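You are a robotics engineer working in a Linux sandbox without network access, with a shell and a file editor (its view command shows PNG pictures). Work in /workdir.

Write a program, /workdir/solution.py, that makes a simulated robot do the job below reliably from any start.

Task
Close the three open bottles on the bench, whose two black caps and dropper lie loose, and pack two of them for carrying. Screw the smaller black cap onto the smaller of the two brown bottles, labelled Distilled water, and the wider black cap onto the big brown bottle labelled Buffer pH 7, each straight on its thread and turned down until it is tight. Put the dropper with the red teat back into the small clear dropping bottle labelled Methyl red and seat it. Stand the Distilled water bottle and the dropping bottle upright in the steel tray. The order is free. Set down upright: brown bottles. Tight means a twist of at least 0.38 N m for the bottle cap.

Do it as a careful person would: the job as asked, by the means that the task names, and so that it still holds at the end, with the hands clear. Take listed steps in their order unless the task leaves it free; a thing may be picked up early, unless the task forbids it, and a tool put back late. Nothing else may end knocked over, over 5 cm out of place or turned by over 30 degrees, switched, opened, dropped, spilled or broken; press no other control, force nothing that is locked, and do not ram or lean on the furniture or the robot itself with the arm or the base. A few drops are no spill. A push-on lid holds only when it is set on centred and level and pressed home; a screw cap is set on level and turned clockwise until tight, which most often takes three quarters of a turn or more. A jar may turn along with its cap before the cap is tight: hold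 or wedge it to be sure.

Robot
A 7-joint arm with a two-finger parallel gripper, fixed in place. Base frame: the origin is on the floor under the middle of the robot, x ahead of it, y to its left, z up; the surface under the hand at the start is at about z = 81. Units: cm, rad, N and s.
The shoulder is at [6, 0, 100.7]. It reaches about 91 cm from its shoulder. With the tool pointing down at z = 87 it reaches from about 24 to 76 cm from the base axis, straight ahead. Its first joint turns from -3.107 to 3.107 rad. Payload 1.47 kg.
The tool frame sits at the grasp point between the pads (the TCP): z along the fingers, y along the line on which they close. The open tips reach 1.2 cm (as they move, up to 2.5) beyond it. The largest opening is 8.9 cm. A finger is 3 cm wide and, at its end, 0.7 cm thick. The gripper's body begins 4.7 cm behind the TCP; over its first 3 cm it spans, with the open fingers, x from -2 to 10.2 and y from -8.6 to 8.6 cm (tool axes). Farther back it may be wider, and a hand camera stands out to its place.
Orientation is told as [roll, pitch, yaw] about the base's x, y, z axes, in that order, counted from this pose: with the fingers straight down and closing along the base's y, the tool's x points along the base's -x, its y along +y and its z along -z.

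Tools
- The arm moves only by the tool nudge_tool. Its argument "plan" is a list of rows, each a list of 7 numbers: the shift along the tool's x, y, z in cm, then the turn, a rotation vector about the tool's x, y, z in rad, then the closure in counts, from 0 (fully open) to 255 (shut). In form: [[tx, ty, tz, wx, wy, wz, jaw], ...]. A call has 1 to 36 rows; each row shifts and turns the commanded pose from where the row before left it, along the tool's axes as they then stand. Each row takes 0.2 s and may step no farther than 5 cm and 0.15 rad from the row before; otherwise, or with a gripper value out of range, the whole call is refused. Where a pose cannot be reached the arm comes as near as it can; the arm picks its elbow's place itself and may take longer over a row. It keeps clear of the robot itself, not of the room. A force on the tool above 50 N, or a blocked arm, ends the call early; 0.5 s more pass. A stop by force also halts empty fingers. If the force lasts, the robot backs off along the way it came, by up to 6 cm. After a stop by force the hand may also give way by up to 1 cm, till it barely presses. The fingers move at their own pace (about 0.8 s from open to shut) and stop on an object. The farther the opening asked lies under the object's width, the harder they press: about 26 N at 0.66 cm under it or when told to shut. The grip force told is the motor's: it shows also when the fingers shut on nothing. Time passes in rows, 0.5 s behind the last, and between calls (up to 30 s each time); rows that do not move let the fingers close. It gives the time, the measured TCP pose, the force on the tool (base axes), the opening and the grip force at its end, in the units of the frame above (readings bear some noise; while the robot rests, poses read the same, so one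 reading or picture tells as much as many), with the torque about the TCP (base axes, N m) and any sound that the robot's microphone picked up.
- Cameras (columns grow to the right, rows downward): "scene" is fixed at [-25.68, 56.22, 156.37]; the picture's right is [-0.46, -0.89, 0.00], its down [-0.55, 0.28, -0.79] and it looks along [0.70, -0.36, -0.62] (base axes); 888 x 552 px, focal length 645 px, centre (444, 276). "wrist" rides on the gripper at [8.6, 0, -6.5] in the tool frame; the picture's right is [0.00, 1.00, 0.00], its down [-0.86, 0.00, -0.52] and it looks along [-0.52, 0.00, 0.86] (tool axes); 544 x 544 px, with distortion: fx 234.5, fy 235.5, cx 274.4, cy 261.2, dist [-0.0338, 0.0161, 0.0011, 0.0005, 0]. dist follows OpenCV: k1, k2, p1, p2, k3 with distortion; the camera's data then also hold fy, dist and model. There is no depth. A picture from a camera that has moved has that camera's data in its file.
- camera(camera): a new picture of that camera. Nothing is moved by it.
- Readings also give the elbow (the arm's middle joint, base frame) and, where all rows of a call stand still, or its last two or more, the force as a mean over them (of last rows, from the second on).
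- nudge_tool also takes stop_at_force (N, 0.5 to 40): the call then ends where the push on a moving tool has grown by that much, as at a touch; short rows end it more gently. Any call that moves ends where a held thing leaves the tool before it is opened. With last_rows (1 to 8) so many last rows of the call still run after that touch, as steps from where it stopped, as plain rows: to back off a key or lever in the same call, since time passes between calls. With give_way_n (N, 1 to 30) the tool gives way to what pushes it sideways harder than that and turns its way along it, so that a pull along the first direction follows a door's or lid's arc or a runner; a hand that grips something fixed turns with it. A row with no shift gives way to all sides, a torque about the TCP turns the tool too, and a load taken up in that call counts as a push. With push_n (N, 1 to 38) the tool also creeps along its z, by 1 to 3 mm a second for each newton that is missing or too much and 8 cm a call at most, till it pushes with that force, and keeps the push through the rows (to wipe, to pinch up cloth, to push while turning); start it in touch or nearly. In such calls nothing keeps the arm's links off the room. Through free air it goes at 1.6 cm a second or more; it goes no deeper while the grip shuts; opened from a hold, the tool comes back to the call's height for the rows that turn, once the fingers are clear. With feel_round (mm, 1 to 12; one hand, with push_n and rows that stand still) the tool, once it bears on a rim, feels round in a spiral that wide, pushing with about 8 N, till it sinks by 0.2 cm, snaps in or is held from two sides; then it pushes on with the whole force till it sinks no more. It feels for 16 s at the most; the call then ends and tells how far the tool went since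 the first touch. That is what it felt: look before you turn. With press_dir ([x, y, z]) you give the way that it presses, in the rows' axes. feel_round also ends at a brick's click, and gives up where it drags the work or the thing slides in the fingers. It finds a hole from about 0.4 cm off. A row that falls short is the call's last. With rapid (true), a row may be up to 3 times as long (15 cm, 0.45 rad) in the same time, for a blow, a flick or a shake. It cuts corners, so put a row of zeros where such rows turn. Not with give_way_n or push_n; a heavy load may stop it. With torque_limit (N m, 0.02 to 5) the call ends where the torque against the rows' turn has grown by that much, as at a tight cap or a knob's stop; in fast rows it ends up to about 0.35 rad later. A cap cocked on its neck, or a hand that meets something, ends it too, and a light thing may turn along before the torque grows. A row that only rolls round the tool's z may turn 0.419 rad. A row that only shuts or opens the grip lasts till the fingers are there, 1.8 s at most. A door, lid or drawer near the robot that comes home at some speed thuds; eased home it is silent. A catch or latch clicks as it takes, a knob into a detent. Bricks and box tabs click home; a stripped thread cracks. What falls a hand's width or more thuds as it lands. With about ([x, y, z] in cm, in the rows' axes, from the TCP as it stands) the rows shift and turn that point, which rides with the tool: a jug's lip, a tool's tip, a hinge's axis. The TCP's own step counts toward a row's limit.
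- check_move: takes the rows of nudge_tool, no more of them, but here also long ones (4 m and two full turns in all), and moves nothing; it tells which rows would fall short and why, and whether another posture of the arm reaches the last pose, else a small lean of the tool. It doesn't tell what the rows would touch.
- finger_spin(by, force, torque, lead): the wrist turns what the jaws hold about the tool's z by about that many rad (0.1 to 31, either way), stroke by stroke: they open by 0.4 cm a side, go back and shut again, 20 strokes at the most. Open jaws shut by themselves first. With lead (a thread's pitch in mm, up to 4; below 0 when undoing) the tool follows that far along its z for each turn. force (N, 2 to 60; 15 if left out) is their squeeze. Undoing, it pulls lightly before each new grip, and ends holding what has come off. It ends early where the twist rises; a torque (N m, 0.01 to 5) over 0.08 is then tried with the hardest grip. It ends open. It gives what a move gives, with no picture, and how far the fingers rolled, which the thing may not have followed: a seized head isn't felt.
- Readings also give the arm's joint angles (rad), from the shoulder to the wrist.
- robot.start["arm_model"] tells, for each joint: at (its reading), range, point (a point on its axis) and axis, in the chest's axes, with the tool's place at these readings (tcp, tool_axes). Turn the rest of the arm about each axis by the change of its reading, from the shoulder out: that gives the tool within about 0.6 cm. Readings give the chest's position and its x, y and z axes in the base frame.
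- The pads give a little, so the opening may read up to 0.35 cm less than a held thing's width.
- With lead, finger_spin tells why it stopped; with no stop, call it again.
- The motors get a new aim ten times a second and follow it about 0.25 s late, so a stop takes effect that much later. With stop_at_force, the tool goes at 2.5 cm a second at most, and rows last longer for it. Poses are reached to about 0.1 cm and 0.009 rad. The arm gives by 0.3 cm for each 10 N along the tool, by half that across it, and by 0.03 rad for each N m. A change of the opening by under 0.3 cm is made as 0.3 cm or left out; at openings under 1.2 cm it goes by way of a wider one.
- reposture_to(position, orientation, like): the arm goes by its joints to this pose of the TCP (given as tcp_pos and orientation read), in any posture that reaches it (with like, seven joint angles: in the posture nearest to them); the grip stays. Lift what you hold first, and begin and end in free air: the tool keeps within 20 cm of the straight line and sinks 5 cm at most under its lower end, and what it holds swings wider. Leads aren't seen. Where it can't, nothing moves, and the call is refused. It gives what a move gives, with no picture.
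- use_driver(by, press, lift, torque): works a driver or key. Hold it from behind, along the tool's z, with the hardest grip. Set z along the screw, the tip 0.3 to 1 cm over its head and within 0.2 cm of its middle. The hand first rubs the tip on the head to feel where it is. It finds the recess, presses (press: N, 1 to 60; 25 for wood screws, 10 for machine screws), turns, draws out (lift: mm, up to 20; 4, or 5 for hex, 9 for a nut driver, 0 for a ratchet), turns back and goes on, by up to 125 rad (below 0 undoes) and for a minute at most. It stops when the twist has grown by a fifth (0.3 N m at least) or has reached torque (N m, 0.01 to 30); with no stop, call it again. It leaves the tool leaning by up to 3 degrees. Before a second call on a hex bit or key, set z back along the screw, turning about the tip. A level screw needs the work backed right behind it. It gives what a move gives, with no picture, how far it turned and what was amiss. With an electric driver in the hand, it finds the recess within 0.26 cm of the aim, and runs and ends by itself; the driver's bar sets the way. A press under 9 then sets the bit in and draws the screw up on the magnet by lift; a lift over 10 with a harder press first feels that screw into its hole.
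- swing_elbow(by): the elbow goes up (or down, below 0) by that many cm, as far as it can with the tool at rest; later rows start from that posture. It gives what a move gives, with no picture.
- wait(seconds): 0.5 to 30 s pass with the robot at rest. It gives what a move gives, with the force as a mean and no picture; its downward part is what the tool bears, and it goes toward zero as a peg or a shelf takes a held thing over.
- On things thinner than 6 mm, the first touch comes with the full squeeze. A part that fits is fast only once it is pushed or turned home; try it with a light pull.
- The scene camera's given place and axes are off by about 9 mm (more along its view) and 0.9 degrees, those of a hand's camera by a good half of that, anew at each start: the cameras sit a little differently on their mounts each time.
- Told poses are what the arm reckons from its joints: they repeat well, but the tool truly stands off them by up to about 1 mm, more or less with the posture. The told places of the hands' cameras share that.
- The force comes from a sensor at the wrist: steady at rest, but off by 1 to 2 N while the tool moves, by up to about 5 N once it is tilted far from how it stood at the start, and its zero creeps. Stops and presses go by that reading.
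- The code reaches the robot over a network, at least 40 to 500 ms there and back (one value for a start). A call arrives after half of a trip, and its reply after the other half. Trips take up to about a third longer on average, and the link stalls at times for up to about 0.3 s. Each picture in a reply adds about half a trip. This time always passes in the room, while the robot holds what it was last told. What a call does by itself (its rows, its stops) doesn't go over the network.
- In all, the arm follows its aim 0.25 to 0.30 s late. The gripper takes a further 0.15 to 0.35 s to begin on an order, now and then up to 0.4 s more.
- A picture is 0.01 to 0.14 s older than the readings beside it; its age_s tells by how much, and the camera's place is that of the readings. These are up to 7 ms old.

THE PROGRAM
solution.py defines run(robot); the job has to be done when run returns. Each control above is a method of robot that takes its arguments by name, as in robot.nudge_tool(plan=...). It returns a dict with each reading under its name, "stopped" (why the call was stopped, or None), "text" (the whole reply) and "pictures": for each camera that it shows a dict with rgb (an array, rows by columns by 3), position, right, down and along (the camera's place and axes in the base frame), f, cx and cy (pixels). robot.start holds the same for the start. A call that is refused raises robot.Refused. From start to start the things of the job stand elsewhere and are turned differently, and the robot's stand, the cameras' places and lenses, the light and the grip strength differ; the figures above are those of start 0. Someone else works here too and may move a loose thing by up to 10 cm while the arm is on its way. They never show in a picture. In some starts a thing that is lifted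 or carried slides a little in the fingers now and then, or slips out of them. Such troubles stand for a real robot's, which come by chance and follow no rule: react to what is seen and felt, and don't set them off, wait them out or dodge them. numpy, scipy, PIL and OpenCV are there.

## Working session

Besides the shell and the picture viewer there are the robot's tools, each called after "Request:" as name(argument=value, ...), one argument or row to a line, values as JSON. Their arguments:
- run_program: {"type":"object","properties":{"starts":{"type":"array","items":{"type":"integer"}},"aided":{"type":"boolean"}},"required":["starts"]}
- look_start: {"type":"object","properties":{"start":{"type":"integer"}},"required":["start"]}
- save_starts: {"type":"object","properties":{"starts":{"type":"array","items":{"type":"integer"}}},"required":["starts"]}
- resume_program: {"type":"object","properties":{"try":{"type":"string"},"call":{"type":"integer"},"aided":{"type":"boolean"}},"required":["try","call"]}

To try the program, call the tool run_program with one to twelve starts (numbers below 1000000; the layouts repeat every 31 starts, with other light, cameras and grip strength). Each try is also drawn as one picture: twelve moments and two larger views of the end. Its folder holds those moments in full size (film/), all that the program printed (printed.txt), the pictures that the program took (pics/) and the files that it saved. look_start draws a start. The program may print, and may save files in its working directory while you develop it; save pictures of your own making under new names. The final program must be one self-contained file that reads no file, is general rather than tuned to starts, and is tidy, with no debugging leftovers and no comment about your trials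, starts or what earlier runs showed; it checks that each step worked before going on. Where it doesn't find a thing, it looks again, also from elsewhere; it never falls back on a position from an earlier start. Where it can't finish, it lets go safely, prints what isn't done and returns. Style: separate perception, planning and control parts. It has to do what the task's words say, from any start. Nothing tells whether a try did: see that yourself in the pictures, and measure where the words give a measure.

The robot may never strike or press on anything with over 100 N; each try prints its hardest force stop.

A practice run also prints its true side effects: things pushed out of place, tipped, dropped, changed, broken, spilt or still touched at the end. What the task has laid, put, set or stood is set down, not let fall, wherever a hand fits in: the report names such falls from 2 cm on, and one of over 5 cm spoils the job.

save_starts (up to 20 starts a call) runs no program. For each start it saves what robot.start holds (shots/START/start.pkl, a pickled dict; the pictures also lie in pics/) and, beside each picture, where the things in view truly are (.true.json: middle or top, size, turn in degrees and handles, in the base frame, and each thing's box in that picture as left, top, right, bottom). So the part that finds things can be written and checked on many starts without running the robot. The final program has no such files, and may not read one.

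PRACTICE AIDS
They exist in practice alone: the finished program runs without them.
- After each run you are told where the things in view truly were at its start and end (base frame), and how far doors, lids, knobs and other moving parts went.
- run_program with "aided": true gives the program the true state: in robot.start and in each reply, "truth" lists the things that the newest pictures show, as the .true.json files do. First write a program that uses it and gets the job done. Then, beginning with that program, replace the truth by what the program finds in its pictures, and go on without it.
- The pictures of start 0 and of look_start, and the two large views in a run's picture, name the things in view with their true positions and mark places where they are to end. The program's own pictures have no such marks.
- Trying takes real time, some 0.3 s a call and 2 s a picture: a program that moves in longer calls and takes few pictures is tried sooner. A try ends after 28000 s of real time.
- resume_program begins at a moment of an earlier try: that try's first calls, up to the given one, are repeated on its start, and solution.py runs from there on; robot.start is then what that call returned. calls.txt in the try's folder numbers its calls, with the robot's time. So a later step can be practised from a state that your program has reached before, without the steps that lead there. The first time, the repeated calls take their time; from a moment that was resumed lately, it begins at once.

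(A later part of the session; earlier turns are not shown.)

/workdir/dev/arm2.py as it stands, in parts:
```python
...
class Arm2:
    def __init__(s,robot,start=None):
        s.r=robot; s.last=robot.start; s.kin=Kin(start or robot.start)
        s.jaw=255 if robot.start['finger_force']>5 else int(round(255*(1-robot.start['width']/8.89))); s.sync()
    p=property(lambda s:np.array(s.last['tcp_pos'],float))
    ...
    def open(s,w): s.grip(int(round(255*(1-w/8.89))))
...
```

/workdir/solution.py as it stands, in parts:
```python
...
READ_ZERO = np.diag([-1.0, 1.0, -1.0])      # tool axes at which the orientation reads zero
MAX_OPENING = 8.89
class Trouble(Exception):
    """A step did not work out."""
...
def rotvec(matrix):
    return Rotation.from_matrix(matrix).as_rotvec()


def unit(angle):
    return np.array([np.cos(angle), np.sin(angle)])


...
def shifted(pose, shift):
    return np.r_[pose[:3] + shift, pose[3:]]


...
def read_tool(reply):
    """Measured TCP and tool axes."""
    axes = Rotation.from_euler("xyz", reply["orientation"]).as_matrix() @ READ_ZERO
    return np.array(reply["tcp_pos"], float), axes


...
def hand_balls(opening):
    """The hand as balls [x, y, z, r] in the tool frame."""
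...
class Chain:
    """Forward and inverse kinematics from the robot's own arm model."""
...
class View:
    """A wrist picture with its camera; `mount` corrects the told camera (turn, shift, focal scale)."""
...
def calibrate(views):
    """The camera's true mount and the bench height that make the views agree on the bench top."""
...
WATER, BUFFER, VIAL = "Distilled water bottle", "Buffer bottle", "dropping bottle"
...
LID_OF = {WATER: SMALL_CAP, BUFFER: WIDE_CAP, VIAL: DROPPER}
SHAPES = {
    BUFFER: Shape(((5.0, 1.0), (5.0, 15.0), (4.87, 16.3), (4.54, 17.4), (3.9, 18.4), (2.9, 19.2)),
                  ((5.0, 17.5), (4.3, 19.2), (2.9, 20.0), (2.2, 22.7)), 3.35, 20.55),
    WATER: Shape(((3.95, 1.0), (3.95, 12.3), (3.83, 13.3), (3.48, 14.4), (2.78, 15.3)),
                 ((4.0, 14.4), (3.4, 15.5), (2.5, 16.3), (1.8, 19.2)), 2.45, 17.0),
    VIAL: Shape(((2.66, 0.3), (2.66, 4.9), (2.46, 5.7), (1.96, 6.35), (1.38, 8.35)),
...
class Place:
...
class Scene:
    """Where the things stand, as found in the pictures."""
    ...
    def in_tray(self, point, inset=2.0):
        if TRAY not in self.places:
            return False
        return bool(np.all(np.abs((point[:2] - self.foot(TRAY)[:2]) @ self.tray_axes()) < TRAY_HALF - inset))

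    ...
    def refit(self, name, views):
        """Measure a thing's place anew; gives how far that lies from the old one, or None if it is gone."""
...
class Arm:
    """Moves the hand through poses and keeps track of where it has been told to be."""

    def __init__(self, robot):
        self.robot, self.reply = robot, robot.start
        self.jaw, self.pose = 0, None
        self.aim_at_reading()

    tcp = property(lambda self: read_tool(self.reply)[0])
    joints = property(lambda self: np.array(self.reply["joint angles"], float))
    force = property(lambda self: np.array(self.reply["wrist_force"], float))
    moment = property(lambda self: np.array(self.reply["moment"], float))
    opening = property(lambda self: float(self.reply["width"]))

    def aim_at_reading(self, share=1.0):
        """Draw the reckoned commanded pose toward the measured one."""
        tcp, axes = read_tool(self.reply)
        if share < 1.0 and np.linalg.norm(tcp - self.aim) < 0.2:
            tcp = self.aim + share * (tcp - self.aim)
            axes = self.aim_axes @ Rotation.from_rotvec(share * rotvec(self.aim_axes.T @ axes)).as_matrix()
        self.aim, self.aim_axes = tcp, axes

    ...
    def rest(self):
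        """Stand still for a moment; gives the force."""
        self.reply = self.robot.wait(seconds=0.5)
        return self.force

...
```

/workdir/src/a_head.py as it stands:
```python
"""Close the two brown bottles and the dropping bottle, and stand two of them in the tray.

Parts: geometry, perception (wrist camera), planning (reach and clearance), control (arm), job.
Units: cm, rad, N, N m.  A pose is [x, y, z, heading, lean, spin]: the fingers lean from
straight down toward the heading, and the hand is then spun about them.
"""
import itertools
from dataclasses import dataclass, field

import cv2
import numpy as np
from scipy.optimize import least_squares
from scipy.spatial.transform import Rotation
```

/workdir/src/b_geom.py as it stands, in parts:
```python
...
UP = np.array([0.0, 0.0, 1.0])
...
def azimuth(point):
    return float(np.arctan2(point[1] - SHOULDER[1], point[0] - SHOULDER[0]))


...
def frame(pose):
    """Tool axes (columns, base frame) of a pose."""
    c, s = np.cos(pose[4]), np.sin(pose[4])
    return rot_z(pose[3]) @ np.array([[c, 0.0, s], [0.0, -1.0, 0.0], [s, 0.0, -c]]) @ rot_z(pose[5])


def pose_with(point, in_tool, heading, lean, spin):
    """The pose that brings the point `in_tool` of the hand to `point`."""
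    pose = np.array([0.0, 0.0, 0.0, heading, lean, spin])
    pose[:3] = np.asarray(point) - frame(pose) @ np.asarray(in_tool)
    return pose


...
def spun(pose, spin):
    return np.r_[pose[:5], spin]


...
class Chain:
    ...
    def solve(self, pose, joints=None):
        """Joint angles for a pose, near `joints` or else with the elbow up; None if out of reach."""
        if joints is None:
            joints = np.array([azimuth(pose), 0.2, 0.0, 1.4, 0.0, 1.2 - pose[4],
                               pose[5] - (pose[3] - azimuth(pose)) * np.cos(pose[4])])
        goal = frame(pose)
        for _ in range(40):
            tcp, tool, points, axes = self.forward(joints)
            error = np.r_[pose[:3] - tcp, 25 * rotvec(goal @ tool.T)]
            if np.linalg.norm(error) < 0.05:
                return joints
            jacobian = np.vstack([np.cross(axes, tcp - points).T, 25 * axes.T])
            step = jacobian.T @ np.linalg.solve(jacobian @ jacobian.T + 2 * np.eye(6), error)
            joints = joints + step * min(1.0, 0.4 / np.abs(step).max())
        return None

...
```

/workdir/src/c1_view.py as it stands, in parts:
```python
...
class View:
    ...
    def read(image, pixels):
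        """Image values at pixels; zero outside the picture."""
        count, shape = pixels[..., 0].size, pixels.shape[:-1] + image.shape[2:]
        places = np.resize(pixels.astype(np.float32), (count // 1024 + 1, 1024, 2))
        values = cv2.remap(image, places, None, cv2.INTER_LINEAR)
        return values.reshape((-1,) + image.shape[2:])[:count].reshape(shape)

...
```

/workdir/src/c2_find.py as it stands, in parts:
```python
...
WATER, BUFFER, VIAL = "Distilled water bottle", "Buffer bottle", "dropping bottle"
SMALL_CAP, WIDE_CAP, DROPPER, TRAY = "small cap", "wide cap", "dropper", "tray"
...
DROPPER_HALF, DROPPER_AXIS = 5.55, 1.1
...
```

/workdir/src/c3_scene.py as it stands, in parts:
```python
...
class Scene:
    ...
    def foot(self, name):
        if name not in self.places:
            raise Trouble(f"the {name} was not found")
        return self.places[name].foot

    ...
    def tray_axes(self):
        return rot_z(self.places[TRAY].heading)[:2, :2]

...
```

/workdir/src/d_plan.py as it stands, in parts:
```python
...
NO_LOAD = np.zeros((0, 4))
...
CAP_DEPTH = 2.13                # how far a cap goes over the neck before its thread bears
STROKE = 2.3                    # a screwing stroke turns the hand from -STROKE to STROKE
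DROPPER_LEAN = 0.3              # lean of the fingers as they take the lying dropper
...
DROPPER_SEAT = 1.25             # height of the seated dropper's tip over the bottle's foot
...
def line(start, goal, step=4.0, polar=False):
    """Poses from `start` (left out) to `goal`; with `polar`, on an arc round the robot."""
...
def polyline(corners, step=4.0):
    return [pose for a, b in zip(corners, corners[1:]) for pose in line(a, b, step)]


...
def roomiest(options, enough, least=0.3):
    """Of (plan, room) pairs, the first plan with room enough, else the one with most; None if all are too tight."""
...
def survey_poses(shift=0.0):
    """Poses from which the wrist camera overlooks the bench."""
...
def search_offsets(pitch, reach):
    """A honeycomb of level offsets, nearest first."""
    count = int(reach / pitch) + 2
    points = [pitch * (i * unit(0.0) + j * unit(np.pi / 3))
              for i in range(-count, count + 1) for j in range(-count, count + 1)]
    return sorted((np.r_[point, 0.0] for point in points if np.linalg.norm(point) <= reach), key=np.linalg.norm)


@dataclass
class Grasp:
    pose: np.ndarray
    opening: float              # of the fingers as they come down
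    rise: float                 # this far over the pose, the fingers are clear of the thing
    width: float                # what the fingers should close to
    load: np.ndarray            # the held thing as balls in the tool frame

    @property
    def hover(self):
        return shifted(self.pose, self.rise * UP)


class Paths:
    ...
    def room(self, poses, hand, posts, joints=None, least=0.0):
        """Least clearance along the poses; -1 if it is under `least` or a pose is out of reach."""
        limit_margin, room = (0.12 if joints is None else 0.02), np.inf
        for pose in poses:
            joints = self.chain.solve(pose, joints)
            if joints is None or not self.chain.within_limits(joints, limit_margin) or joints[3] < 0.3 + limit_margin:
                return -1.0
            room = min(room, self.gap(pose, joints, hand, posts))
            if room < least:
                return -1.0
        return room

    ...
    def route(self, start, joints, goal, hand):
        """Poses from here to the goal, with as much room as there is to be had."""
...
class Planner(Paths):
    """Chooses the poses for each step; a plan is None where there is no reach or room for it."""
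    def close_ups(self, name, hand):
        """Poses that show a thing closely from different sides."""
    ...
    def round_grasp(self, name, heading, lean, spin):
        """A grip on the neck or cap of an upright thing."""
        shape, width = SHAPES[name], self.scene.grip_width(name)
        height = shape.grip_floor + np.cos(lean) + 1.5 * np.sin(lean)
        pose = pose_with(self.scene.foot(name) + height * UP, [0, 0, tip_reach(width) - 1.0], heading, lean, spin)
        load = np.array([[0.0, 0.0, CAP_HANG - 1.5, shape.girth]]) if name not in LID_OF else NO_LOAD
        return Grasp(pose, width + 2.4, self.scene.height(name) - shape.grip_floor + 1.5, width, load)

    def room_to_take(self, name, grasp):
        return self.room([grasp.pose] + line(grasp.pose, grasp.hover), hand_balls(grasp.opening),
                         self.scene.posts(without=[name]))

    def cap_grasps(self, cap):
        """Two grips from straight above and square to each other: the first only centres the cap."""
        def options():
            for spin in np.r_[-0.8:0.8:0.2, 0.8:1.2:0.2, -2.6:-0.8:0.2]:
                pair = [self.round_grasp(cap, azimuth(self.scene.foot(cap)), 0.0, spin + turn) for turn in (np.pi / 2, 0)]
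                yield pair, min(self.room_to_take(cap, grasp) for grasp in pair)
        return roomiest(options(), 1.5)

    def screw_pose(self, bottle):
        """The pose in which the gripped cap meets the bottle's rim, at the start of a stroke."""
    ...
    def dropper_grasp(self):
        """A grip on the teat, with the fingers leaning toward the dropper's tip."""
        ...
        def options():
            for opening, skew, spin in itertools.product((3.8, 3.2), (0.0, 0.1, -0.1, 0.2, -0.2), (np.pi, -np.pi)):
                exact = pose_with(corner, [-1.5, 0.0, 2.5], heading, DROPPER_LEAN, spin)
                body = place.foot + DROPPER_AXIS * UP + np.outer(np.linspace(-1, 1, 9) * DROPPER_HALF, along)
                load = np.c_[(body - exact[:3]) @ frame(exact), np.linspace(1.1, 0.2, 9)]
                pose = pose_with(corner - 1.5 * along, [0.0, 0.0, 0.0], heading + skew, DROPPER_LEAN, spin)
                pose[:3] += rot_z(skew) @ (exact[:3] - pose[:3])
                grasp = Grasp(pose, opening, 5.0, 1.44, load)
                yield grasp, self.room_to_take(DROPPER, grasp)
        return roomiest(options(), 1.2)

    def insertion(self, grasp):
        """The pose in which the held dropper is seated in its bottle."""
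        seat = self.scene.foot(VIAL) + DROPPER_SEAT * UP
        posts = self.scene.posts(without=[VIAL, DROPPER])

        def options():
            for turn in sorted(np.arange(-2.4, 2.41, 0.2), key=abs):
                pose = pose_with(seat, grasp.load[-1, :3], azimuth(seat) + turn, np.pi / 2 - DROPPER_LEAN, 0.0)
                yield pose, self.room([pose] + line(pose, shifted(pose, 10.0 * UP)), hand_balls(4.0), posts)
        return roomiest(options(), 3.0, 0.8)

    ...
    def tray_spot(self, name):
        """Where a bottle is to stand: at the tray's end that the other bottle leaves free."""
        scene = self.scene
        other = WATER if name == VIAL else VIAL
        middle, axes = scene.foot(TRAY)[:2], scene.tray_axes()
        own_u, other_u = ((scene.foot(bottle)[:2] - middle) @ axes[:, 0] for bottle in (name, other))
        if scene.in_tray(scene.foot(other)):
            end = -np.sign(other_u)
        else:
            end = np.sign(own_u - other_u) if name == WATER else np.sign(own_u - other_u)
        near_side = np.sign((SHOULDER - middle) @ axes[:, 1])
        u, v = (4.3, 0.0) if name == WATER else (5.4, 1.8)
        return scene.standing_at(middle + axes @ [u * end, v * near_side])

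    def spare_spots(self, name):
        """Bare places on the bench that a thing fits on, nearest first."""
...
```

```bash
cd /workdir; python - <<'E'
s=open('src/b_geom.py').read()
old=s[s.index("        if joints is None:\n            joints = np.array([azimuth(pose)"):s.index("        goal = frame(pose)")]
new='''        if joints is None:
            joints = np.array([azimuth(pose), 0.2, 0.0, 1.4, 0.0, 1.2 - pose[4],
                               (azimuth(pose) - pose[3]) * np.cos(pose[4])])
            for share in (0.0, 0.5, 1.0):               # as the hand spins, the elbow gives way a little
                joints = None if joints is None else self.solve(spun(pose, share * pose[5]), joints)
            return joints
'''
s=s.replace(old,new); open('src/b_geom.py','w').write(s)
s=open('src/d_plan.py').read()
old=s[s.index("        def options():\n            for opening, skew, spin"):s.index("    def insertion")]
new='''        body = place.foot + DROPPER_AXIS * UP + np.outer(np.linspace(-1, 1, 9) * DROPPER_HALF, along)
        spin = np.pi if heading > azimuth(corner) else -np.pi
        pose = pose_with(corner, [-1.5, 0.0, 2.5], heading, DROPPER_LEAN, spin)
        load = np.c_[(body - pose[:3]) @ frame(pose), np.linspace(1.1, 0.2, 9)]
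        grasps = [Grasp(pose, opening, 5.0, 1.44, load) for opening in (3.8, 3.0)]
        return roomiest(((grasp, self.room_to_take(DROPPER, grasp)) for grasp in grasps), 1.2)

'''
s=s.replace("\n\n"+old,"\n"+new)
old=s[s.index("        scene = self.scene\n        other = WATER"):s.index("        near_side =")]
new='''        scene = self.scene
        middle, axes = scene.foot(TRAY)[:2], scene.tray_axes()
        end = -np.sign((scene.foot(WATER if name == VIAL else VIAL)[:2] - middle) @ axes[:, 0])
'''
s=s.replace(old,new)
s=s.replace("STROKE = 2.3 ","STROKE = 0.75 * np.pi ").replace("STROKE = 0.75 * np.pi                    #","STROKE = 0.75 * np.pi           #")
s=s.replace("Grasp(pose, width + 2.4,","Grasp(pose, width + 2.0,")
s=s.replace("limit_margin, room = (0.12 if joints is None else 0.02), np.inf","limit_margin, room = (0.08 if joints is None else 0.0), np.inf")
s=s.replace("joints[3] < 0.3 + limit_margin","joints[3] < 0.3 + 2 * limit_margin")
open('src/d_plan.py','w').write(s)
E
python dev/t_plan.py | cut -c1-170 | sed 's/screw //g'
```

```text
0 cap -0.8/1.9 | ok r44 | cap 0.8/0.9 | ok r61 | drop 4.8 ins -0.4 | Dis l0.0 h5.3 rm13.7 | drop 4.8 ins 0.0 | dro l0.0 h5.3 rm3.4 1.3s
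1 cap -0.8/1.8 | ok r45 | cap 1.0/0.9 | ok r63 | drop 3.1 ins 0.0 | Dis l0.2 h5.4 rm13.8 | drop 3.1 ins 0.0 | dro l0.0 h5.4 rm2.8 1.3s
2 cap -0.8/1.7 | ok r51 | cap 1.0/0.8 | NONE r75 | drop 4.6 ins 0.0 | Dis l0.2 h5.5 rm13.8 | drop 4.6 ins 0.0 | dro l0.0 h5.5 rm2.8 1.4s
3 cap -0.8/2.0 | ok r43 | cap 0.8/0.8 | ok r53 | drop 4.8 ins 1.0 | Dis l0.2 h5.4 rm13.7 | drop 4.8 ins 0.0 | dro l0.4 h5.4 rm2.3 2.9s
4 cap -0.8/1.8 | ok r41 | cap 1.0/0.9 | NONE r70 | drop 4.9 ins -0.4 | Dis l0.2 h5.2 rm13.8 | drop 4.9 ins 0.0 | dro l0.4 h5.2 rm2.7 1.9s
5 cap -0.8/2.0 | ok r35 | cap -2.2/0.9 | ok r61 | drop 4.0 ins -0.2 | Dis l0.0 h5.4 rm13.6 | drop 4.7 ins -0.2 | dro l0.0 h5.4 rm3.1 1.4s
6 cap -0.8/1.9 | ok r38 | cap 0.8/0.7 | ok r46 | drop 4.7 ins 0.0 | Dis l0.0 h5.4 rm8.9 | drop 4.7 ins 0.0 | dro l0.0 h5.4 rm3.4 1.2s
7 cap -0.8/1.9 | ok r48 | cap -2.2/1.0 | ok r53 | drop 4.9 ins -0.8 | Dis l0.0 h5.2 rm13.6 | drop 4.9 ins -0.8 | dro l0.0 h5.2 rm3.1 1.1s
8 cap -0.8/1.7 | ok r40 | cap 1.0/0.9 | ok r51 | drop 4.7 ins -0.4 | Dis l0.2 h5.4 rm12.3 | drop 4.7 ins -0.4 | dro l0.0 h5.4 rm2.8 1.2s
9 cap -0.8/1.8 | ok r58 | cap -2.2/0.8 | ok r43 | drop 4.8 ins -0.2 | Dis l0.0 h5.4 rm13.0 | drop 4.8 ins -0.2 | dro l0.0 h5.4 rm2.9 1.2s
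10 cap -0.8/2.0 | ok r37 | cap -2.2/0.9 | ok r56 | drop 4.7 ins -0.8 | Dis l0.0 h5.4 rm8.7 | drop 4.7 ins 0.0 | dro l0.0 h5.4 rm3.1 1.1s
11 cap -0.8/1.7 | ok r36 | cap 1.0/0.9 | NONE r66 | drop 4.7 ins -0.4 | Dis l0.0 h5.4 rm9.2 | drop 4.7 ins -0.4 | dro l0.0 h5.4 rm2.8 0.8s
12 cap -2.2/1.4 | ok r38 | cap 1.0/1.3 | ok r46 | drop 3.6 ins 0.0 | Dis l0.0 h5.4 rm13.6 | drop 4.7 ins 0.0 | dro l0.0 h5.4 rm2.7 0.7s
13 cap -0.8/1.7 | ok r29 | cap 1.0/0.8 | ok r58 | drop 4.4 ins 0.4 | Dis l0.0 h5.4 rm13.6 | drop 4.7 ins -0.2 | dro l0.0 h5.4 rm2.7 0.8s
14 cap -0.8/1.7 | ok r31 | cap 1.0/0.9 | NONE r67 | drop 0.7 ins 0.4 | Dis l0.0 h5.3 rm13.6 | drop 4.8 ins -0.2 | dro l0.0 h5.3 rm2.7 0.8s
15 cap -0.8/1.9 | ok r45 | cap -2.2/1.0 | ok r49 | drop 4.7 ins 0.0 | Dis l0.0 h5.4 rm12.4 | drop 4.7 ins 0.0 | dro l0.0 h5.4 rm3.1 0.9s
16 cap 0.8/1.5 | ok r45 | cap -2.2/1.3 | ok r63 | drop 4.7 ins -1.4 | Dis l0.0 h5.4 rm12.2 | drop 4.7 ins 0.0 | dro l0.0 h5.4 rm3.1 0.6s
17 cap 0.8/1.5 | ok r37 | cap -2.2/1.3 | ok r54 | drop 4.7 ins -1.4 | Dis l0.0 h5.4 rm13.3 | drop 4.7 ins 0.0 | dro l0.0 h5.4 rm3.1 0.6s
18 cap 0.8/1.5 | ok r36 | cap -2.2/1.3 | ok r41 | drop 4.7 ins -1.0 | Dis l0.0 h5.4 rm10.7 | drop 4.7 ins 0.8 | dro l0.0 h5.4 rm3.1 0.6s
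19 cap -2.2/1.4 | ok r54 | cap 1.0/1.3 | ok r60 | drop 4.7 ins -0.8 | Dis l0.0 h5.4 rm13.6 | drop 4.7 ins -0.8 | dro l0.0 h5.4 rm2.7 0.6s
20 cap 0.8/1.5 | ok r41 | cap -2.2/1.3 | ok r54 | drop 3.1 ins 0.0 | Dis l0.0 h5.4 rm13.6 | drop 4.7 ins 0.0 | dro l0.0 h5.4 rm3.1 0.5s
21 cap -2.4/1.5 | ok r50 | cap 0.8/1.2 | ok r58 | drop 4.7 ins -0.4 | Dis l0.0 h5.4 rm12.4 | drop 4.7 ins -0.4 | dro l0.0 h5.4 rm3.4 0.6s
22 cap 0.8/1.5 | ok r37 | cap -2.2/1.3 | ok r43 | drop 4.7 ins -2.2 | Dis l0.0 h5.4 rm10.7 | drop 4.7 ins 0.0 | dro l0.0 h5.4 rm3.1 0.6s
23 cap 0.8/1.5 | ok r52 | cap -2.2/1.3 | NONE r69 | drop 4.7 ins 0.6 | Dis l0.2 h5.4 rm9.0 | drop 4.7 ins 0.0 | dro l0.4 h5.4 rm2.7 1.2s
24 cap 0.8/1.3 | ok r49 | cap 1.0/1.3 | ok r64 | drop 4.7 ins -0.4 | Dis l0.2 h5.4 rm12.1 | drop 4.7 ins -0.4 | dro l0.0 h5.4 rm2.8 1.4s
25 cap 0.8/1.5 | ok r49 | cap -2.2/1.3 | ok r55 | drop 4.7 ins 0.6 | Dis l0.2 h5.4 rm11.4 | drop 4.7 ins 0.0 | dro l0.0 h5.4 rm3.1 1.2s
26 cap -2.2/1.4 | ok r42 | cap 1.0/1.2 | ok r58 | drop 4.7 ins -0.4 | Dis l0.0 h5.4 rm13.6 | drop 4.7 ins -0.4 | dro l0.0 h5.4 rm2.7 1.3s
27 cap 0.8/1.5 | ok r41 | cap -2.2/1.3 | ok r49 | drop 4.7 ins 0.8 | Dis l0.0 h5.4 rm13.2 | drop 4.7 ins 0.0 | dro l0.4 h5.4 rm2.7 1.8s
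28 cap -2.4/1.4 | ok r39 | cap 0.8/1.1 | ok r45 | drop 4.7 ins 0.8 | Dis l0.0 h5.4 rm13.6 | drop 4.7 ins 0.0 | dro l0.0 h5.4 rm3.5 1.2s
29 cap -2.2/1.4 | ok r38 | cap 1.0/1.2 | ok r46 | drop 3.6 ins 0.0 | Dis l0.0 h5.4 rm13.6 | drop 4.7 ins 0.0 | dro l0.0 h5.4 rm2.7 1.1s
30 cap 0.8/1.5 | ok r46 | cap -2.2/1.3 | ok r61 | drop 4.7 ins 0.0 | Dis l0.0 h5.4 rm13.5 | drop 4.7 ins 0.0 | dro l0.0 h5.4 rm1.8 0.9s
```

```bash
cd /workdir; cat > src/e_arm.py <<'E'


# ======================================================================================
# Control
# ======================================================================================

STILL = [0.0] * 6
GIVE = 0.03                     # cm by which the arm gives for each newton along the tool


class Arm:
    """Moves the hand through poses and keeps track of where it has been told to be."""

    def __init__(self, robot):
        self.robot, self.reply = robot, robot.start
        self.jaw, self.pose = 0, None
        self.aim_at_reading()

    tcp = property(lambda self: read_tool(self.reply)[0])
    joints = property(lambda self: np.array(self.reply["joint angles"], float))
    force = property(lambda self: np.array(self.reply["wrist_force"], float))
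    moment = property(lambda self: np.array(self.reply["moment"], float))
    opening = property(lambda self: float(self.reply["width"]))

    def aim_at_reading(self, share=1.0):
        """Draw the reckoned commanded pose toward the measured one."""
        tcp, axes = read_tool(self.reply)
        if share < 1.0 and np.linalg.norm(tcp - self.aim) < 0.2:
            tcp = self.aim + share * (tcp - self.aim)
            axes = self.aim_axes @ Rotation.from_rotvec(share * rotvec(self.aim_axes.T @ axes)).as_matrix()
        self.aim, self.aim_axes = tcp, axes

    def take_stock(self, poses):
        """Carry on from where the hand is, with the angles of the nearest of the poses."""
        self.aim_at_reading()
        nearest = min(poses, key=lambda pose: np.linalg.norm(pose[:3] - self.aim)
                      + 20 * np.linalg.norm(rotvec(frame(pose).T @ self.aim_axes)))
        self.pose = np.r_[self.aim, nearest[3:]]
        self.pose[5] += rotvec(frame(self.pose).T @ self.aim_axes)[2]

    def send(self, rows, **options):
        """Run rows as they are; gives the reason if the arm stopped on the way, else None."""
        self.reply = self.robot.nudge_tool(plan=[[*map(float, row), self.jaw] for row in rows], **options)
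        return self.reply["stopped"] or ("out of reach" if "out of reach" in self.reply["text"] else None)

    def follow(self, poses, **options):
        for first in range(0, len(poses), 36):
            batch, rows = poses[first:first + 36], []
            for pose in batch:
                axes = frame(pose)
                rows.append([*(self.aim_axes.T @ (pose[:3] - self.aim)), *rotvec(self.aim_axes.T @ axes)])
                self.aim, self.aim_axes = pose[:3], axes
            stop = self.send(rows, **options)
            if stop:
                self.take_stock([self.pose] + batch)
                return stop
            self.pose = batch[-1].copy()
            self.aim_at_reading(0.4)
        return None

    def move(self, goal, step=4.0, **options):
        return self.follow(line(self.pose, goal, step), **options)

    def rise(self, height, step=1.0, **options):
        return self.move(shifted(self.pose, height * UP), step, **options)

    def turn(self, angle, **options):
        """Spin the hand where it stands."""
        count = int(np.ceil(abs(angle) / 0.14))
        stop = self.send([[0, 0, 0, 0, 0, angle / count]] * count, **options)
        self.take_stock([spun(self.pose, self.pose[5] + share * angle) for share in np.linspace(0, 1, count + 1)])
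        return stop

    def reposture(self, pose, joints):
        orientation = Rotation.from_matrix(frame(pose) @ READ_ZERO).as_euler("xyz")
        self.reply = self.robot.reposture_to(position=pose[:3].tolist(), orientation=orientation.tolist(),
                                             like=joints.tolist())
        self.take_stock([pose])

    def set_opening(self, opening):
        self.jaw = int(np.clip(round(255 * (1 - opening / MAX_OPENING)), 0, 255))
        self.send([STILL])
        return self.opening

    def shut(self):
        return self.set_opening(0.0)

    def rest(self):
        """Stand still for a moment; gives the force."""
        self.reply = self.robot.wait(seconds=0.5)
        return self.force

    def picture(self):
        return {**self.reply, **self.robot.camera(camera="wrist")}


class Hand:
    """The moves in which the hand touches things."""

    TWIST = {WATER: 0.42, BUFFER: 0.52}         # what the wrist has to read for a cap to be tight

    def __init__(self, arm):
        self.arm = arm
        self.grasp = None                       # how the thing in the fingers was taken
        self.unloaded = np.zeros(3)             # the force reading with empty fingers

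    def load(self):
        return NO_LOAD if self.grasp is None else self.grasp.load

    def balls(self):
        return np.vstack([hand_balls(self.arm.opening), self.load()])

    def holds(self):
        return self.grasp is not None and self.arm.opening > 0.6 * self.grasp.width

    def check_hold(self):
        if not self.holds():
            raise Trouble("the thing has slipped out of the fingers")

    def take(self, grasp):
        """Come down round a thing and shut the fingers on it."""
        arm = self.arm
        if arm.move(grasp.pose, step=0.5, stop_at_force=4.0):
            if arm.tcp[2] > grasp.pose[2] + 0.35:
                raise Trouble("the fingers met something on their way down")
            arm.rise(0.15)
        self.unloaded, self.grasp = arm.rest(), grasp
        if abs(arm.shut() - grasp.width) > 0.35:
            self.let_go()
            raise Trouble("the fingers did not close on the thing")
        LOG('took', arm.opening, arm.reply['finger_force'])

    def let_go(self, play=None):
        """Take the push off the arm and open the fingers."""
        arm, grasp = self.arm, self.grasp
        push = (arm.force - self.unloaded)[2]
        if push > 3.0:
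            arm.send([[*(arm.aim_axes.T @ UP * GIVE * push), 0, 0, 0]])
        arm.set_opening(grasp.opening if play is None else grasp.width + play)
        arm.take_stock([arm.pose])
        self.grasp = None

    def set_down(self, pose, weight):
        """Lower the held thing until the ground takes it, let go and rise clear of it."""
        arm, rise = self.arm, self.grasp.rise
        touched = arm.move(shifted(pose, -1.0 * UP), step=0.15, stop_at_force=weight + 2.5)
        LOG('set down', touched, arm.tcp - pose[:3], arm.force)
        if self.holds() and (not touched or arm.tcp[2] > pose[2] + 2.0):
            raise Trouble("the thing did not come to stand where it should")
        self.let_go()
        arm.rise(rise)

    def carry(self, poses):
        """Lift the held thing, take it along the poses and set it down in the last."""
        arm, ahead, extra = self.arm, poses[1:-1], 0.0
        arm.move(poses[0], step=0.3)
        weight = (self.unloaded - arm.rest())[2]
        LOG('weight', weight)
        while ahead:
            self.check_hold()
            path = polyline([arm.pose] + [shifted(pose, extra * UP) for pose in ahead], 1.0)
            stop = arm.follow(path, stop_at_force=4.0)
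            if not stop:
                break
            LOG('carry stop', stop, arm.tcp, arm.force)
            self.check_hold()
            extra += 0.8
            if extra > 3.5:
                raise Trouble("the carried thing keeps meeting something")
            arm.rise(0.8)
            ahead = ahead[int(np.argmin([np.linalg.norm(pose[:2] - arm.tcp[:2]) for pose in ahead])):]
        self.set_down(poses[-1], max(weight, 0.0))

    def set_cap_on(self, rim):
        """Feel for the neck with light touches, and lower the held cap onto its thread."""
        arm = self.arm
        for count, offset in enumerate(search_offsets(0.11, 0.45)):
            over = shifted(rim, offset)
            arm.move(shifted(over, 0.7 * UP), step=1.0)
            self.check_hold()
            stop = arm.move(shifted(over, -1.0 * UP), step=0.1, stop_at_force=1.5)
            LOG('peck', count, (arm.tcp - rim[:3]).round(2))
            if not stop:
                break
            arm.rise(0.5)
        else:
            raise Trouble("the cap did not go over the neck")
        stop = arm.move(shifted(over, -(CAP_DEPTH + 0.8) * UP), step=0.1, stop_at_force=4.0)
        self.check_hold()
        LOG('thread', (arm.tcp - rim[:3]).round(2), stop)
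        if not stop or abs(rim[2] - CAP_DEPTH - arm.tcp[2]) > 0.7:
            raise Trouble("the cap did not come to rest on the thread")

    def regrip(self, pose):
        """Let go of the cap on its bottle and grip it anew."""
        grasp = self.grasp
        self.let_go(play=1.4)
        self.arm.move(pose, step=1.0)
        self.unloaded, self.grasp = self.arm.force, grasp
        if abs(self.arm.shut() - grasp.width) > 0.35:
            raise Trouble("the cap is not on its bottle")
        return self.arm.opening

    def run_down(self, pose):
        """Turn the cap lightly until it gets stiff; gives the angle turned."""
        arm, turned = self.arm, 0.0
        for _ in range(4):
            spin = arm.pose[5]
            arm.send([STILL] * 3, push_n=8.0)
            stop = arm.turn(STROKE - spin, push_n=8.0, torque_limit=0.12)
            turned += arm.pose[5] - spin
            LOG('stroke', round(turned, 2), stop, arm.tcp.round(2), arm.opening)
            if stop:
                return turned
            self.regrip(spun(pose, -STROKE))
        raise Trouble("the cap turns without getting tight")

    def grip_flats(self, pose):
        """Grip the many-sided cap where it is narrowest."""
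        spins = -0.8 + np.arange(6) * np.pi / 36
        widths = np.array([self.regrip(spun(pose, spin)) for spin in spins])
        narrowest = np.angle(-np.sum(widths * np.exp(12j * spins))) / 12
        self.regrip(spun(pose, narrowest - np.pi / 6))
        LOG('flats', widths, self.arm.opening)

    def press(self, push, unloaded_moment):
        """Press the bottle straight onto the bench, so that it does not turn along."""
        arm = self.arm
        arm.send([STILL] * 6, push_n=push)
        for _ in range(3):
            sideways = [arm.aim_axes.T @ (0.02 * reading * [1, 1, 0])
                        for reading in (arm.force - self.unloaded, arm.moment - unloaded_moment)]
            arm.send([np.concatenate(sideways), STILL, STILL], push_n=push)
        arm.take_stock([arm.pose])

    def tighten(self, pose, twist):
        """Turn the cap in small steps under a firm push; gives whether the wrist read the twist."""
        arm = self.arm
        self.grip_flats(pose)
        zero = arm.moment
        push = min(30.0, 0.92 * arm.reply["finger_force"])
        self.press(push, zero)
        height, twists = arm.tcp[2], [0.0]
        while len(twists) < 24 and arm.tcp[2] > height - 0.5 and min(twists[-2:]) < twist:
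            arm.turn(0.045, push_n=push)
            twists.append(arm.moment[2] - zero[2])
        LOG('tighten', push, zero[2], np.round(twists, 2), round(height - arm.tcp[2], 2), arm.opening)
        return min(twists[-2:]) >= twist

    def seat_dropper(self, seat):
        """Lead the held dropper into the mouth and press it home."""
        arm, mouth = self.arm, SHAPES[VIAL].height - DROPPER_SEAT
        for reach in (0.0, 0.6, -0.6, 1.2, -1.2):
            over = shifted(seat, np.r_[reach * unit(seat[3]), 0.0])
            arm.move(shifted(over, (mouth + 1.2) * UP), step=1.0)
            self.check_hold()
            stop = arm.move(shifted(over, 2.2 * UP), step=0.2, stop_at_force=2.0)
            LOG('into mouth', stop, (arm.tcp - seat[:3]).round(2))
            if not stop:
                break
            arm.move(np.r_[arm.pose[:2], seat[2] + mouth + 1.2, seat[3:]], step=1.0)
        else:
            raise Trouble("the dropper did not go into the mouth")
        self.unloaded = arm.rest()
        stop = arm.move(shifted(over, -1.2 * UP), step=0.1, stop_at_force=11.0)
        LOG('seated', stop, (arm.tcp - seat[:3]).round(2), arm.force - self.unloaded, 'snap' in arm.reply['text'])
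        if not stop or abs(arm.tcp[2] - seat[2]) > 0.6:
            raise Trouble("the dropper did not go home")
E
cat > src/f_job.py <<'E'


# ======================================================================================
# Job
# ======================================================================================

class Job:
    """Looks at the bench, does the next step that is open, and looks again."""

    def __init__(self, robot):
        self.robot, self.scene = robot, Scene()
        self.chain, self.arm = Chain(robot.start), Arm(robot)
        self.planner, self.hand = Planner(self.chain, self.scene), Hand(self.arm)
        self.calibrated, self.fast, self.packed = False, set(), set()

    def go(self, goal):
        stop = self.arm.follow(self.planner.route(self.arm.pose, self.arm.joints, goal, self.hand.balls()))
        if self.hand.grasp is not None:
            self.hand.check_hold()
        if stop:
            raise Trouble(f"the arm was stopped on its way: {stop}")

    def view(self):
        return View(self.arm.picture(), self.scene.mount, self.hand.load())

    def views_from(self, poses):
        views = []
        for pose in poses:
            self.go(pose)
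            views.append(self.view())
        return views

    def survey(self):
        """Find everything; where something is missing, look from other places as well."""
        scene, views = self.scene, []
        loose = {lid for bottle, lid in LID_OF.items() if bottle not in scene.closed} - {self.held}
        if self.arm.pose is None:
            self.arm.reposture(survey_poses()[0], self.chain.solve(survey_poses()[0]))
        for shift in (0.0, 0.25, -0.25):
            views += self.views_from(survey_poses(shift))
            if not self.calibrated:
                scene.mount, scene.bench = calibrate(views)
                self.calibrated = True
            scene.survey(views, loose)
            if scene.places.keys() >= {TRAY, *LID_OF, *loose}:
                return

    def locate(self, name):
        """Measure a thing's place from close by, and search for it if it has been moved."""
        for _ in range(3):
            shift = self.scene.refit(name, self.views_from(self.planner.close_ups(name, self.hand.balls())))
            if shift is not None and shift < 1.0:
                return
            self.survey()
        raise Trouble(f"the {name} could not be located")

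    def take(self, name, grasp):
        self.arm.set_opening(grasp.opening)
        self.go(grasp.hover)
        self.hand.take(grasp)

    @property
    def held(self):
        return self.hand.grasp and self.hand.grasp.name

    def lift_lid(self, lid):
        del self.scene.places[lid]
        self.arm.move(self.hand.grasp.hover, step=1.0)
        self.hand.check_hold()

    def planned(self, plan, what):
        if plan is None:
            raise Trouble(f"there is no room to {what}")
        return plan

    def screw_cap(self, bottle):
        arm, hand, planner, cap = self.arm, self.hand, self.planner, LID_OF[bottle]
        if bottle not in self.scene.closed:
            self.make_room(bottle, lambda: planner.screw_pose(bottle))
            self.locate(cap)
            centring, grasp = self.planned(planner.cap_grasps(cap), f"take the {cap}")
            self.take(cap, centring)
            hand.let_go()
            arm.rise(centring.rise)
            self.take(cap, grasp)
            self.lift_lid(cap)
            self.locate(bottle)
            rim = self.planned(planner.screw_pose(bottle), f"screw on the {cap}")
            self.go(shifted(rim, 2.0 * UP))
            hand.set_cap_on(rim)
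            self.scene.closed.add(bottle)
        pose = np.r_[arm.tcp[:2], rim[2] - CAP_DEPTH, rim[3:]]
        hand.run_down(pose)
        for _ in range(3):
            if hand.tighten(pose, hand.TWIST[bottle]):
                self.fast.add(bottle)
                break
        hand.let_go()
        arm.rise(4.0)

    def insert_dropper(self, bottle):
        hand, planner = self.hand, self.planner
        self.locate(DROPPER)
        grasp = self.planned(planner.dropper_grasp(), "take the dropper")
        self.take(DROPPER, grasp)
        self.lift_lid(DROPPER)
        self.locate(bottle)
        seat = self.planned(planner.insertion(grasp), "put in the dropper")
        self.go(shifted(seat, 10.0 * UP))
        hand.seat_dropper(seat)
        self.scene.closed.add(bottle)
        self.fast.add(bottle)
        hand.let_go()
        self.arm.move(shifted(self.arm.pose, np.r_[-2.0 * unit(seat[3]), 5.0]), step=1.0)

    def move_thing(self, name, goal):
        grasp, poses = self.planned(self.planner.carry(name, goal), f"carry the {name}")
        self.take(name, grasp)
        self.hand.carry(poses)
        self.scene.places[name] = Place(goal)

    def make_room(self, name, plan):
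        """Move a thing to the nearest spot at which there is a plan for it."""
        if plan() is not None:
            return
        self.locate(name)
        home = self.scene.places[name]
        for spot in self.planner.spare_spots(name):
            self.scene.places[name] = Place(spot + np.r_[1.5 * unit(azimuth(spot)), 0.0])
            works = plan() is not None
            self.scene.places[name] = home
            if works and self.planner.carry(name, spot) is not None:
                return self.move_thing(name, spot)
        raise Trouble(f"there is no better spot for the {name}")

    def pack(self, bottle):
        self.locate(bottle)
        self.move_thing(bottle, self.planner.tray_spot(bottle))

    def open_steps(self):
        scene = self.scene
        packed = {name for name in (WATER, VIAL) if name in scene.places and scene.in_tray(scene.foot(name), 4.0)}
        steps = ((self.screw_cap, WATER, self.fast), (self.screw_cap, BUFFER, self.fast), (self.pack, WATER, packed),
                 (self.insert_dropper, VIAL, self.fast), (self.pack, VIAL, packed))
        return [(step, name) for step, name, done in steps if name not in done]

    def run(self):
        for _ in range(8):
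            self.survey()
            steps = self.open_steps()
            if not steps:
                break
            step, name = steps[0]
            LOG('==', step.__name__, name, self.arm.reply['t'])
            step(name)
            self.arm.set_opening(MAX_OPENING)
        LOG('done', self.arm.reply['t'])


def run(robot):
    Job(robot).run()
E
python - <<'E'
s=open('/workdir/src/d_plan.py').read()
s=s.replace("class Grasp:\n","class Grasp:\n    name: str\n").replace("Grasp(pose, width + 2.0","Grasp(name, pose, width + 2.0").replace("Grasp(pose, opening, 5.0","Grasp(DROPPER, pose, opening, 5.0")
open('/workdir/src/d_plan.py','w').write(s)
E
cat > dev/log.py <<'E'


np.set_printoptions(precision=2, suppress=True, linewidth=200)
def LOG(*a): print(*[round(float(x), 2) if isinstance(x, float) else x[:60] if isinstance(x, str) else x for x in a], flush=True)
E
cat > dev/build.sh <<'E'
cd /workdir; cat src/{a_head,b_geom,c1_view,c2_find,c3_scene,d_plan,e_arm,f_job}.py dev/log.py > solution.py; python -m py_compile solution.py
E
bash dev/build.sh
```

```text
(no output)
```

Request:
run_program(
  starts=[0],
  aided=true,
)

```text
start 0: the program ran to its end; ended at 654 s after 306 calls; force stops 0; side effects: none; picture: runs/024_start0/film.png
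truly, at the start (base frame, cm): reagent bottle middle [49.4, 4.8, 90.6], turned -28.0 degrees; reagent bottle middle [25.7, 57.9, 92.3], turned -21.0 degrees; dropping bottle middle [65.5, 16.4, 85.2], turned -77.0 degrees; steel tray top [50.2, 44.6, 81.3], turned -45.0 degrees; dropper middle [30.8, 30.8, 82.1], turned -45.0 degrees; bottle cap middle [53.0, 41.7, 82.7], turned -45.0 degrees
truly, at the end (base frame, cm): reagent bottle middle [47.0, 47.6, 91.0], turned -10.0 degrees; reagent bottle middle [25.7, 57.9, 92.3], turned -18.0 degrees; dropping bottle middle [52.7, 39.5, 85.6], turned -126.0 degrees; bottle cap middle [25.7, 57.9, 102.7], turned -101.0 degrees; bottle cap middle [47.0, 47.6, 99.5], turned 117.0 degrees; dropper middle [52.7, 39.5, 88.2], turned 54.0 degrees; steel tray middle [50.2, 44.6, 83.1], turned -45.0 degrees; bath beaker middle [39.6, 70.7, 87.3], turned -75.0 degrees
truly, parts that move: stirrer plate stir dial turns from 0 (shut) to 180 (open) degrees: 0 at the start, 0 to 0 on the way, 0 at the end; end cupboard right drawer slides from 0 (shut) to 360 (open) mm: 0 at the start, 0 to 0 on the way, 0 at the end; end socket cover turns from 0 (shut) to 140 (open) degrees: -0 at the start, -0 to -0 on the way, -0 at the end; stirrer plate heat dial turns from 270 (shut) to 0 (open) degrees: 270 at the start, 270 to 270 on the way, 270 at the end
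unt asked; the  [ 49.52   4.72 100.52] 3.43
flats [3.36 3.33 3.36 3.39 3.43 3.43] 3.29
tighten 23.83 0.0 [0.   0.17 0.19 0.22 0.24 0.3  0.3  0.31 0.29 0.37 0.42 0.34 0.42 0.36 0.36 0.47 0.41 0.35 0.43 0.43] 0.19 3.33
found tray [50.2  44.56] 2.36 0.84
found Buffer bottle [25.75 57.7  80.96] 0.24
found Distilled water bottle [49.35  5.   80.96] 0.24
found dropping bottle [65.45 16.4  80.96] 0.31
found wide cap [46.71 48.18 81.31] 0.33
found dropper [30.8 30.9] 0.79 0.85
== screw_cap Buffer bottle 207.3
refit wide cap 3 [46.71 48.08 81.31] 0.22
took 4.27 25.9
took 4.27 25.7
refit Buffer bottle 3 [25.8  57.85 80.96] 0.31
peck 0 [ 0.05  0.   -0.13]
peck 1 [-0.05  0.1  -0.98]
thread [-0.06  0.02 -2.22] stopped in row 15: the force on the tool changed by as much 
stroke 4.33 stopped in row 33: the torque grew by the amount asked; the  [ 25.75  57.86 104.03] 4.27
flats [4.23 4.2  4.17 4.2  4.23 4.27] 4.17
tighten 23.37 -0.01 [0.   0.38 0.45 0.49 0.56 0.62] 0.08 4.13
found tray [50.16 44.6 ] 2.36 0.84
found Distilled water bottle [49.31  5.04 80.96] 0.23
found Buffer bottle [25.7  57.65 80.96] 0.23
found dropping bottle [65.42 16.43 80.96] 0.31
found dropper [30.8 30.9] 0.79 0.85
== pack Distilled water bottle 367.9
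refit Distilled water bottle 3 [49.46  4.94 80.96] 0.28
took 3.36 25.3
weight 7.8
set down stopped in row 25: the force on the tool changed by as much  [-0.02 -0.02  0.16] [-0.1 -0.9 -4.4]
found tray [50.16 44.6 ] 2.36 0.75
found Buffer bottle [25.69 57.65 80.96] 0.24
found Distilled water bottle [46.9  47.5  81.31] 0.24
found dropping bottle [65.42 16.43 80.96] 0.31
found dropper [30.8 30.9] 0.79 0.85
== insert_dropper dropping bottle 461.5
refit dropper 3 [30.8  30.85 80.96] 0.89
took 1.44 26.1
refit dropping bottle 3 [65.58 16.33 80.96] 0.31
into mouth None [0.05 0.03 2.23]
seated stopped in row 32: the force on the tool changed by as much  [0.14 0.03 0.1 ] [ 0.3 -0.2  0. ] True
found tray [50.2  44.56] 2.36 0.75
found Distilled water bottle [47.   47.45 81.31] 0.24
found Buffer bottle [25.75 57.65 80.96] 0.24
found dropping bottle [65.4  16.35 80.96] 0.3
== pack dropping bottle 567.4
refit dropping bottle 3 [65.45 16.3  80.96] 0.29
took 2.62 26.0
weight 1.1
set down stopped in row 33: the force on the tool changed by as much  [0.02 0.05 0.01] [ 0.3 -0.4  0.3]
found tray [50.2  44.56] 2.36 0.75
found Distilled water bottle [46.95 47.45 81.31] 0.24
found Buffer bottle [25.65 57.7  80.96] 0.24
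found dropping bottle [52.7  39.6  81.31] 0.23
done 653.4
```

```bash
cd /workdir; head -32 runs/024_start0/printed.txt | grep -v found; grep -n "stopped in row 25\|row 32" runs/024_start0/printed.txt | head -3; tail -5 runs/024_start0/calls.txt
```

```text
== screw_cap Distilled water bottle 29.1
refit small cap 3 [53.09 41.73 81.31] 0.23
took 3.43 25.8
took 3.43 26.0
refit Distilled water bottle 3 [49.5   4.75 80.96] 0.32
peck 0 [-0.02 -0.   -0.16]
peck 1 [-0.04  0.13 -0.91]
thread [-0.04  0.12 -2.26] stopped in row 14: the force on the tool changed by as much 
stroke 4.36 stopped in row 32: the torque grew by the amount asked; the  [ 49.52   4.72 100.52] 3.43
flats [3.36 3.33 3.36 3.39 3.43 3.43] 3.29
tighten 23.83 0.0 [0.   0.17 0.19 0.22 0.24 0.3  0.3  0.31 0.29 0.37 0.42 0.34 0.42 0.36 0.36 0.47 0.41 0.35 0.43 0.43] 0.19 3.33
== screw_cap Buffer bottle 207.3
refit wide cap 3 [46.71 48.08 81.31] 0.22
took 4.27 25.9
took 4.27 25.7
refit Buffer bottle 3 [25.8  57.85 80.96] 0.31
peck 0 [ 0.05  0.   -0.13]
peck 1 [-0.05  0.1  -0.98]
thread [-0.06  0.02 -2.22] stopped in row 15: the force on the tool changed by as much 
16:stroke 4.36 stopped in row 32: the torque grew by the amount asked; the  [ 49.52   4.72 100.52] 3.43
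45:set down stopped in row 25: the force on the tool changed by as much  [-0.02 -0.02  0.16] [-0.1 -0.9 -4.4]
56:seated stopped in row 32: the force on the tool changed by as much  [0.14 0.03 0.1 ] [ 0.3 -0.2  0. ] True
302 644.4 s nudge_tool
303 644.5 s camera
304 652.4 s nudge_tool
305 653.4 s nudge_tool
306 653.5 s camera
```

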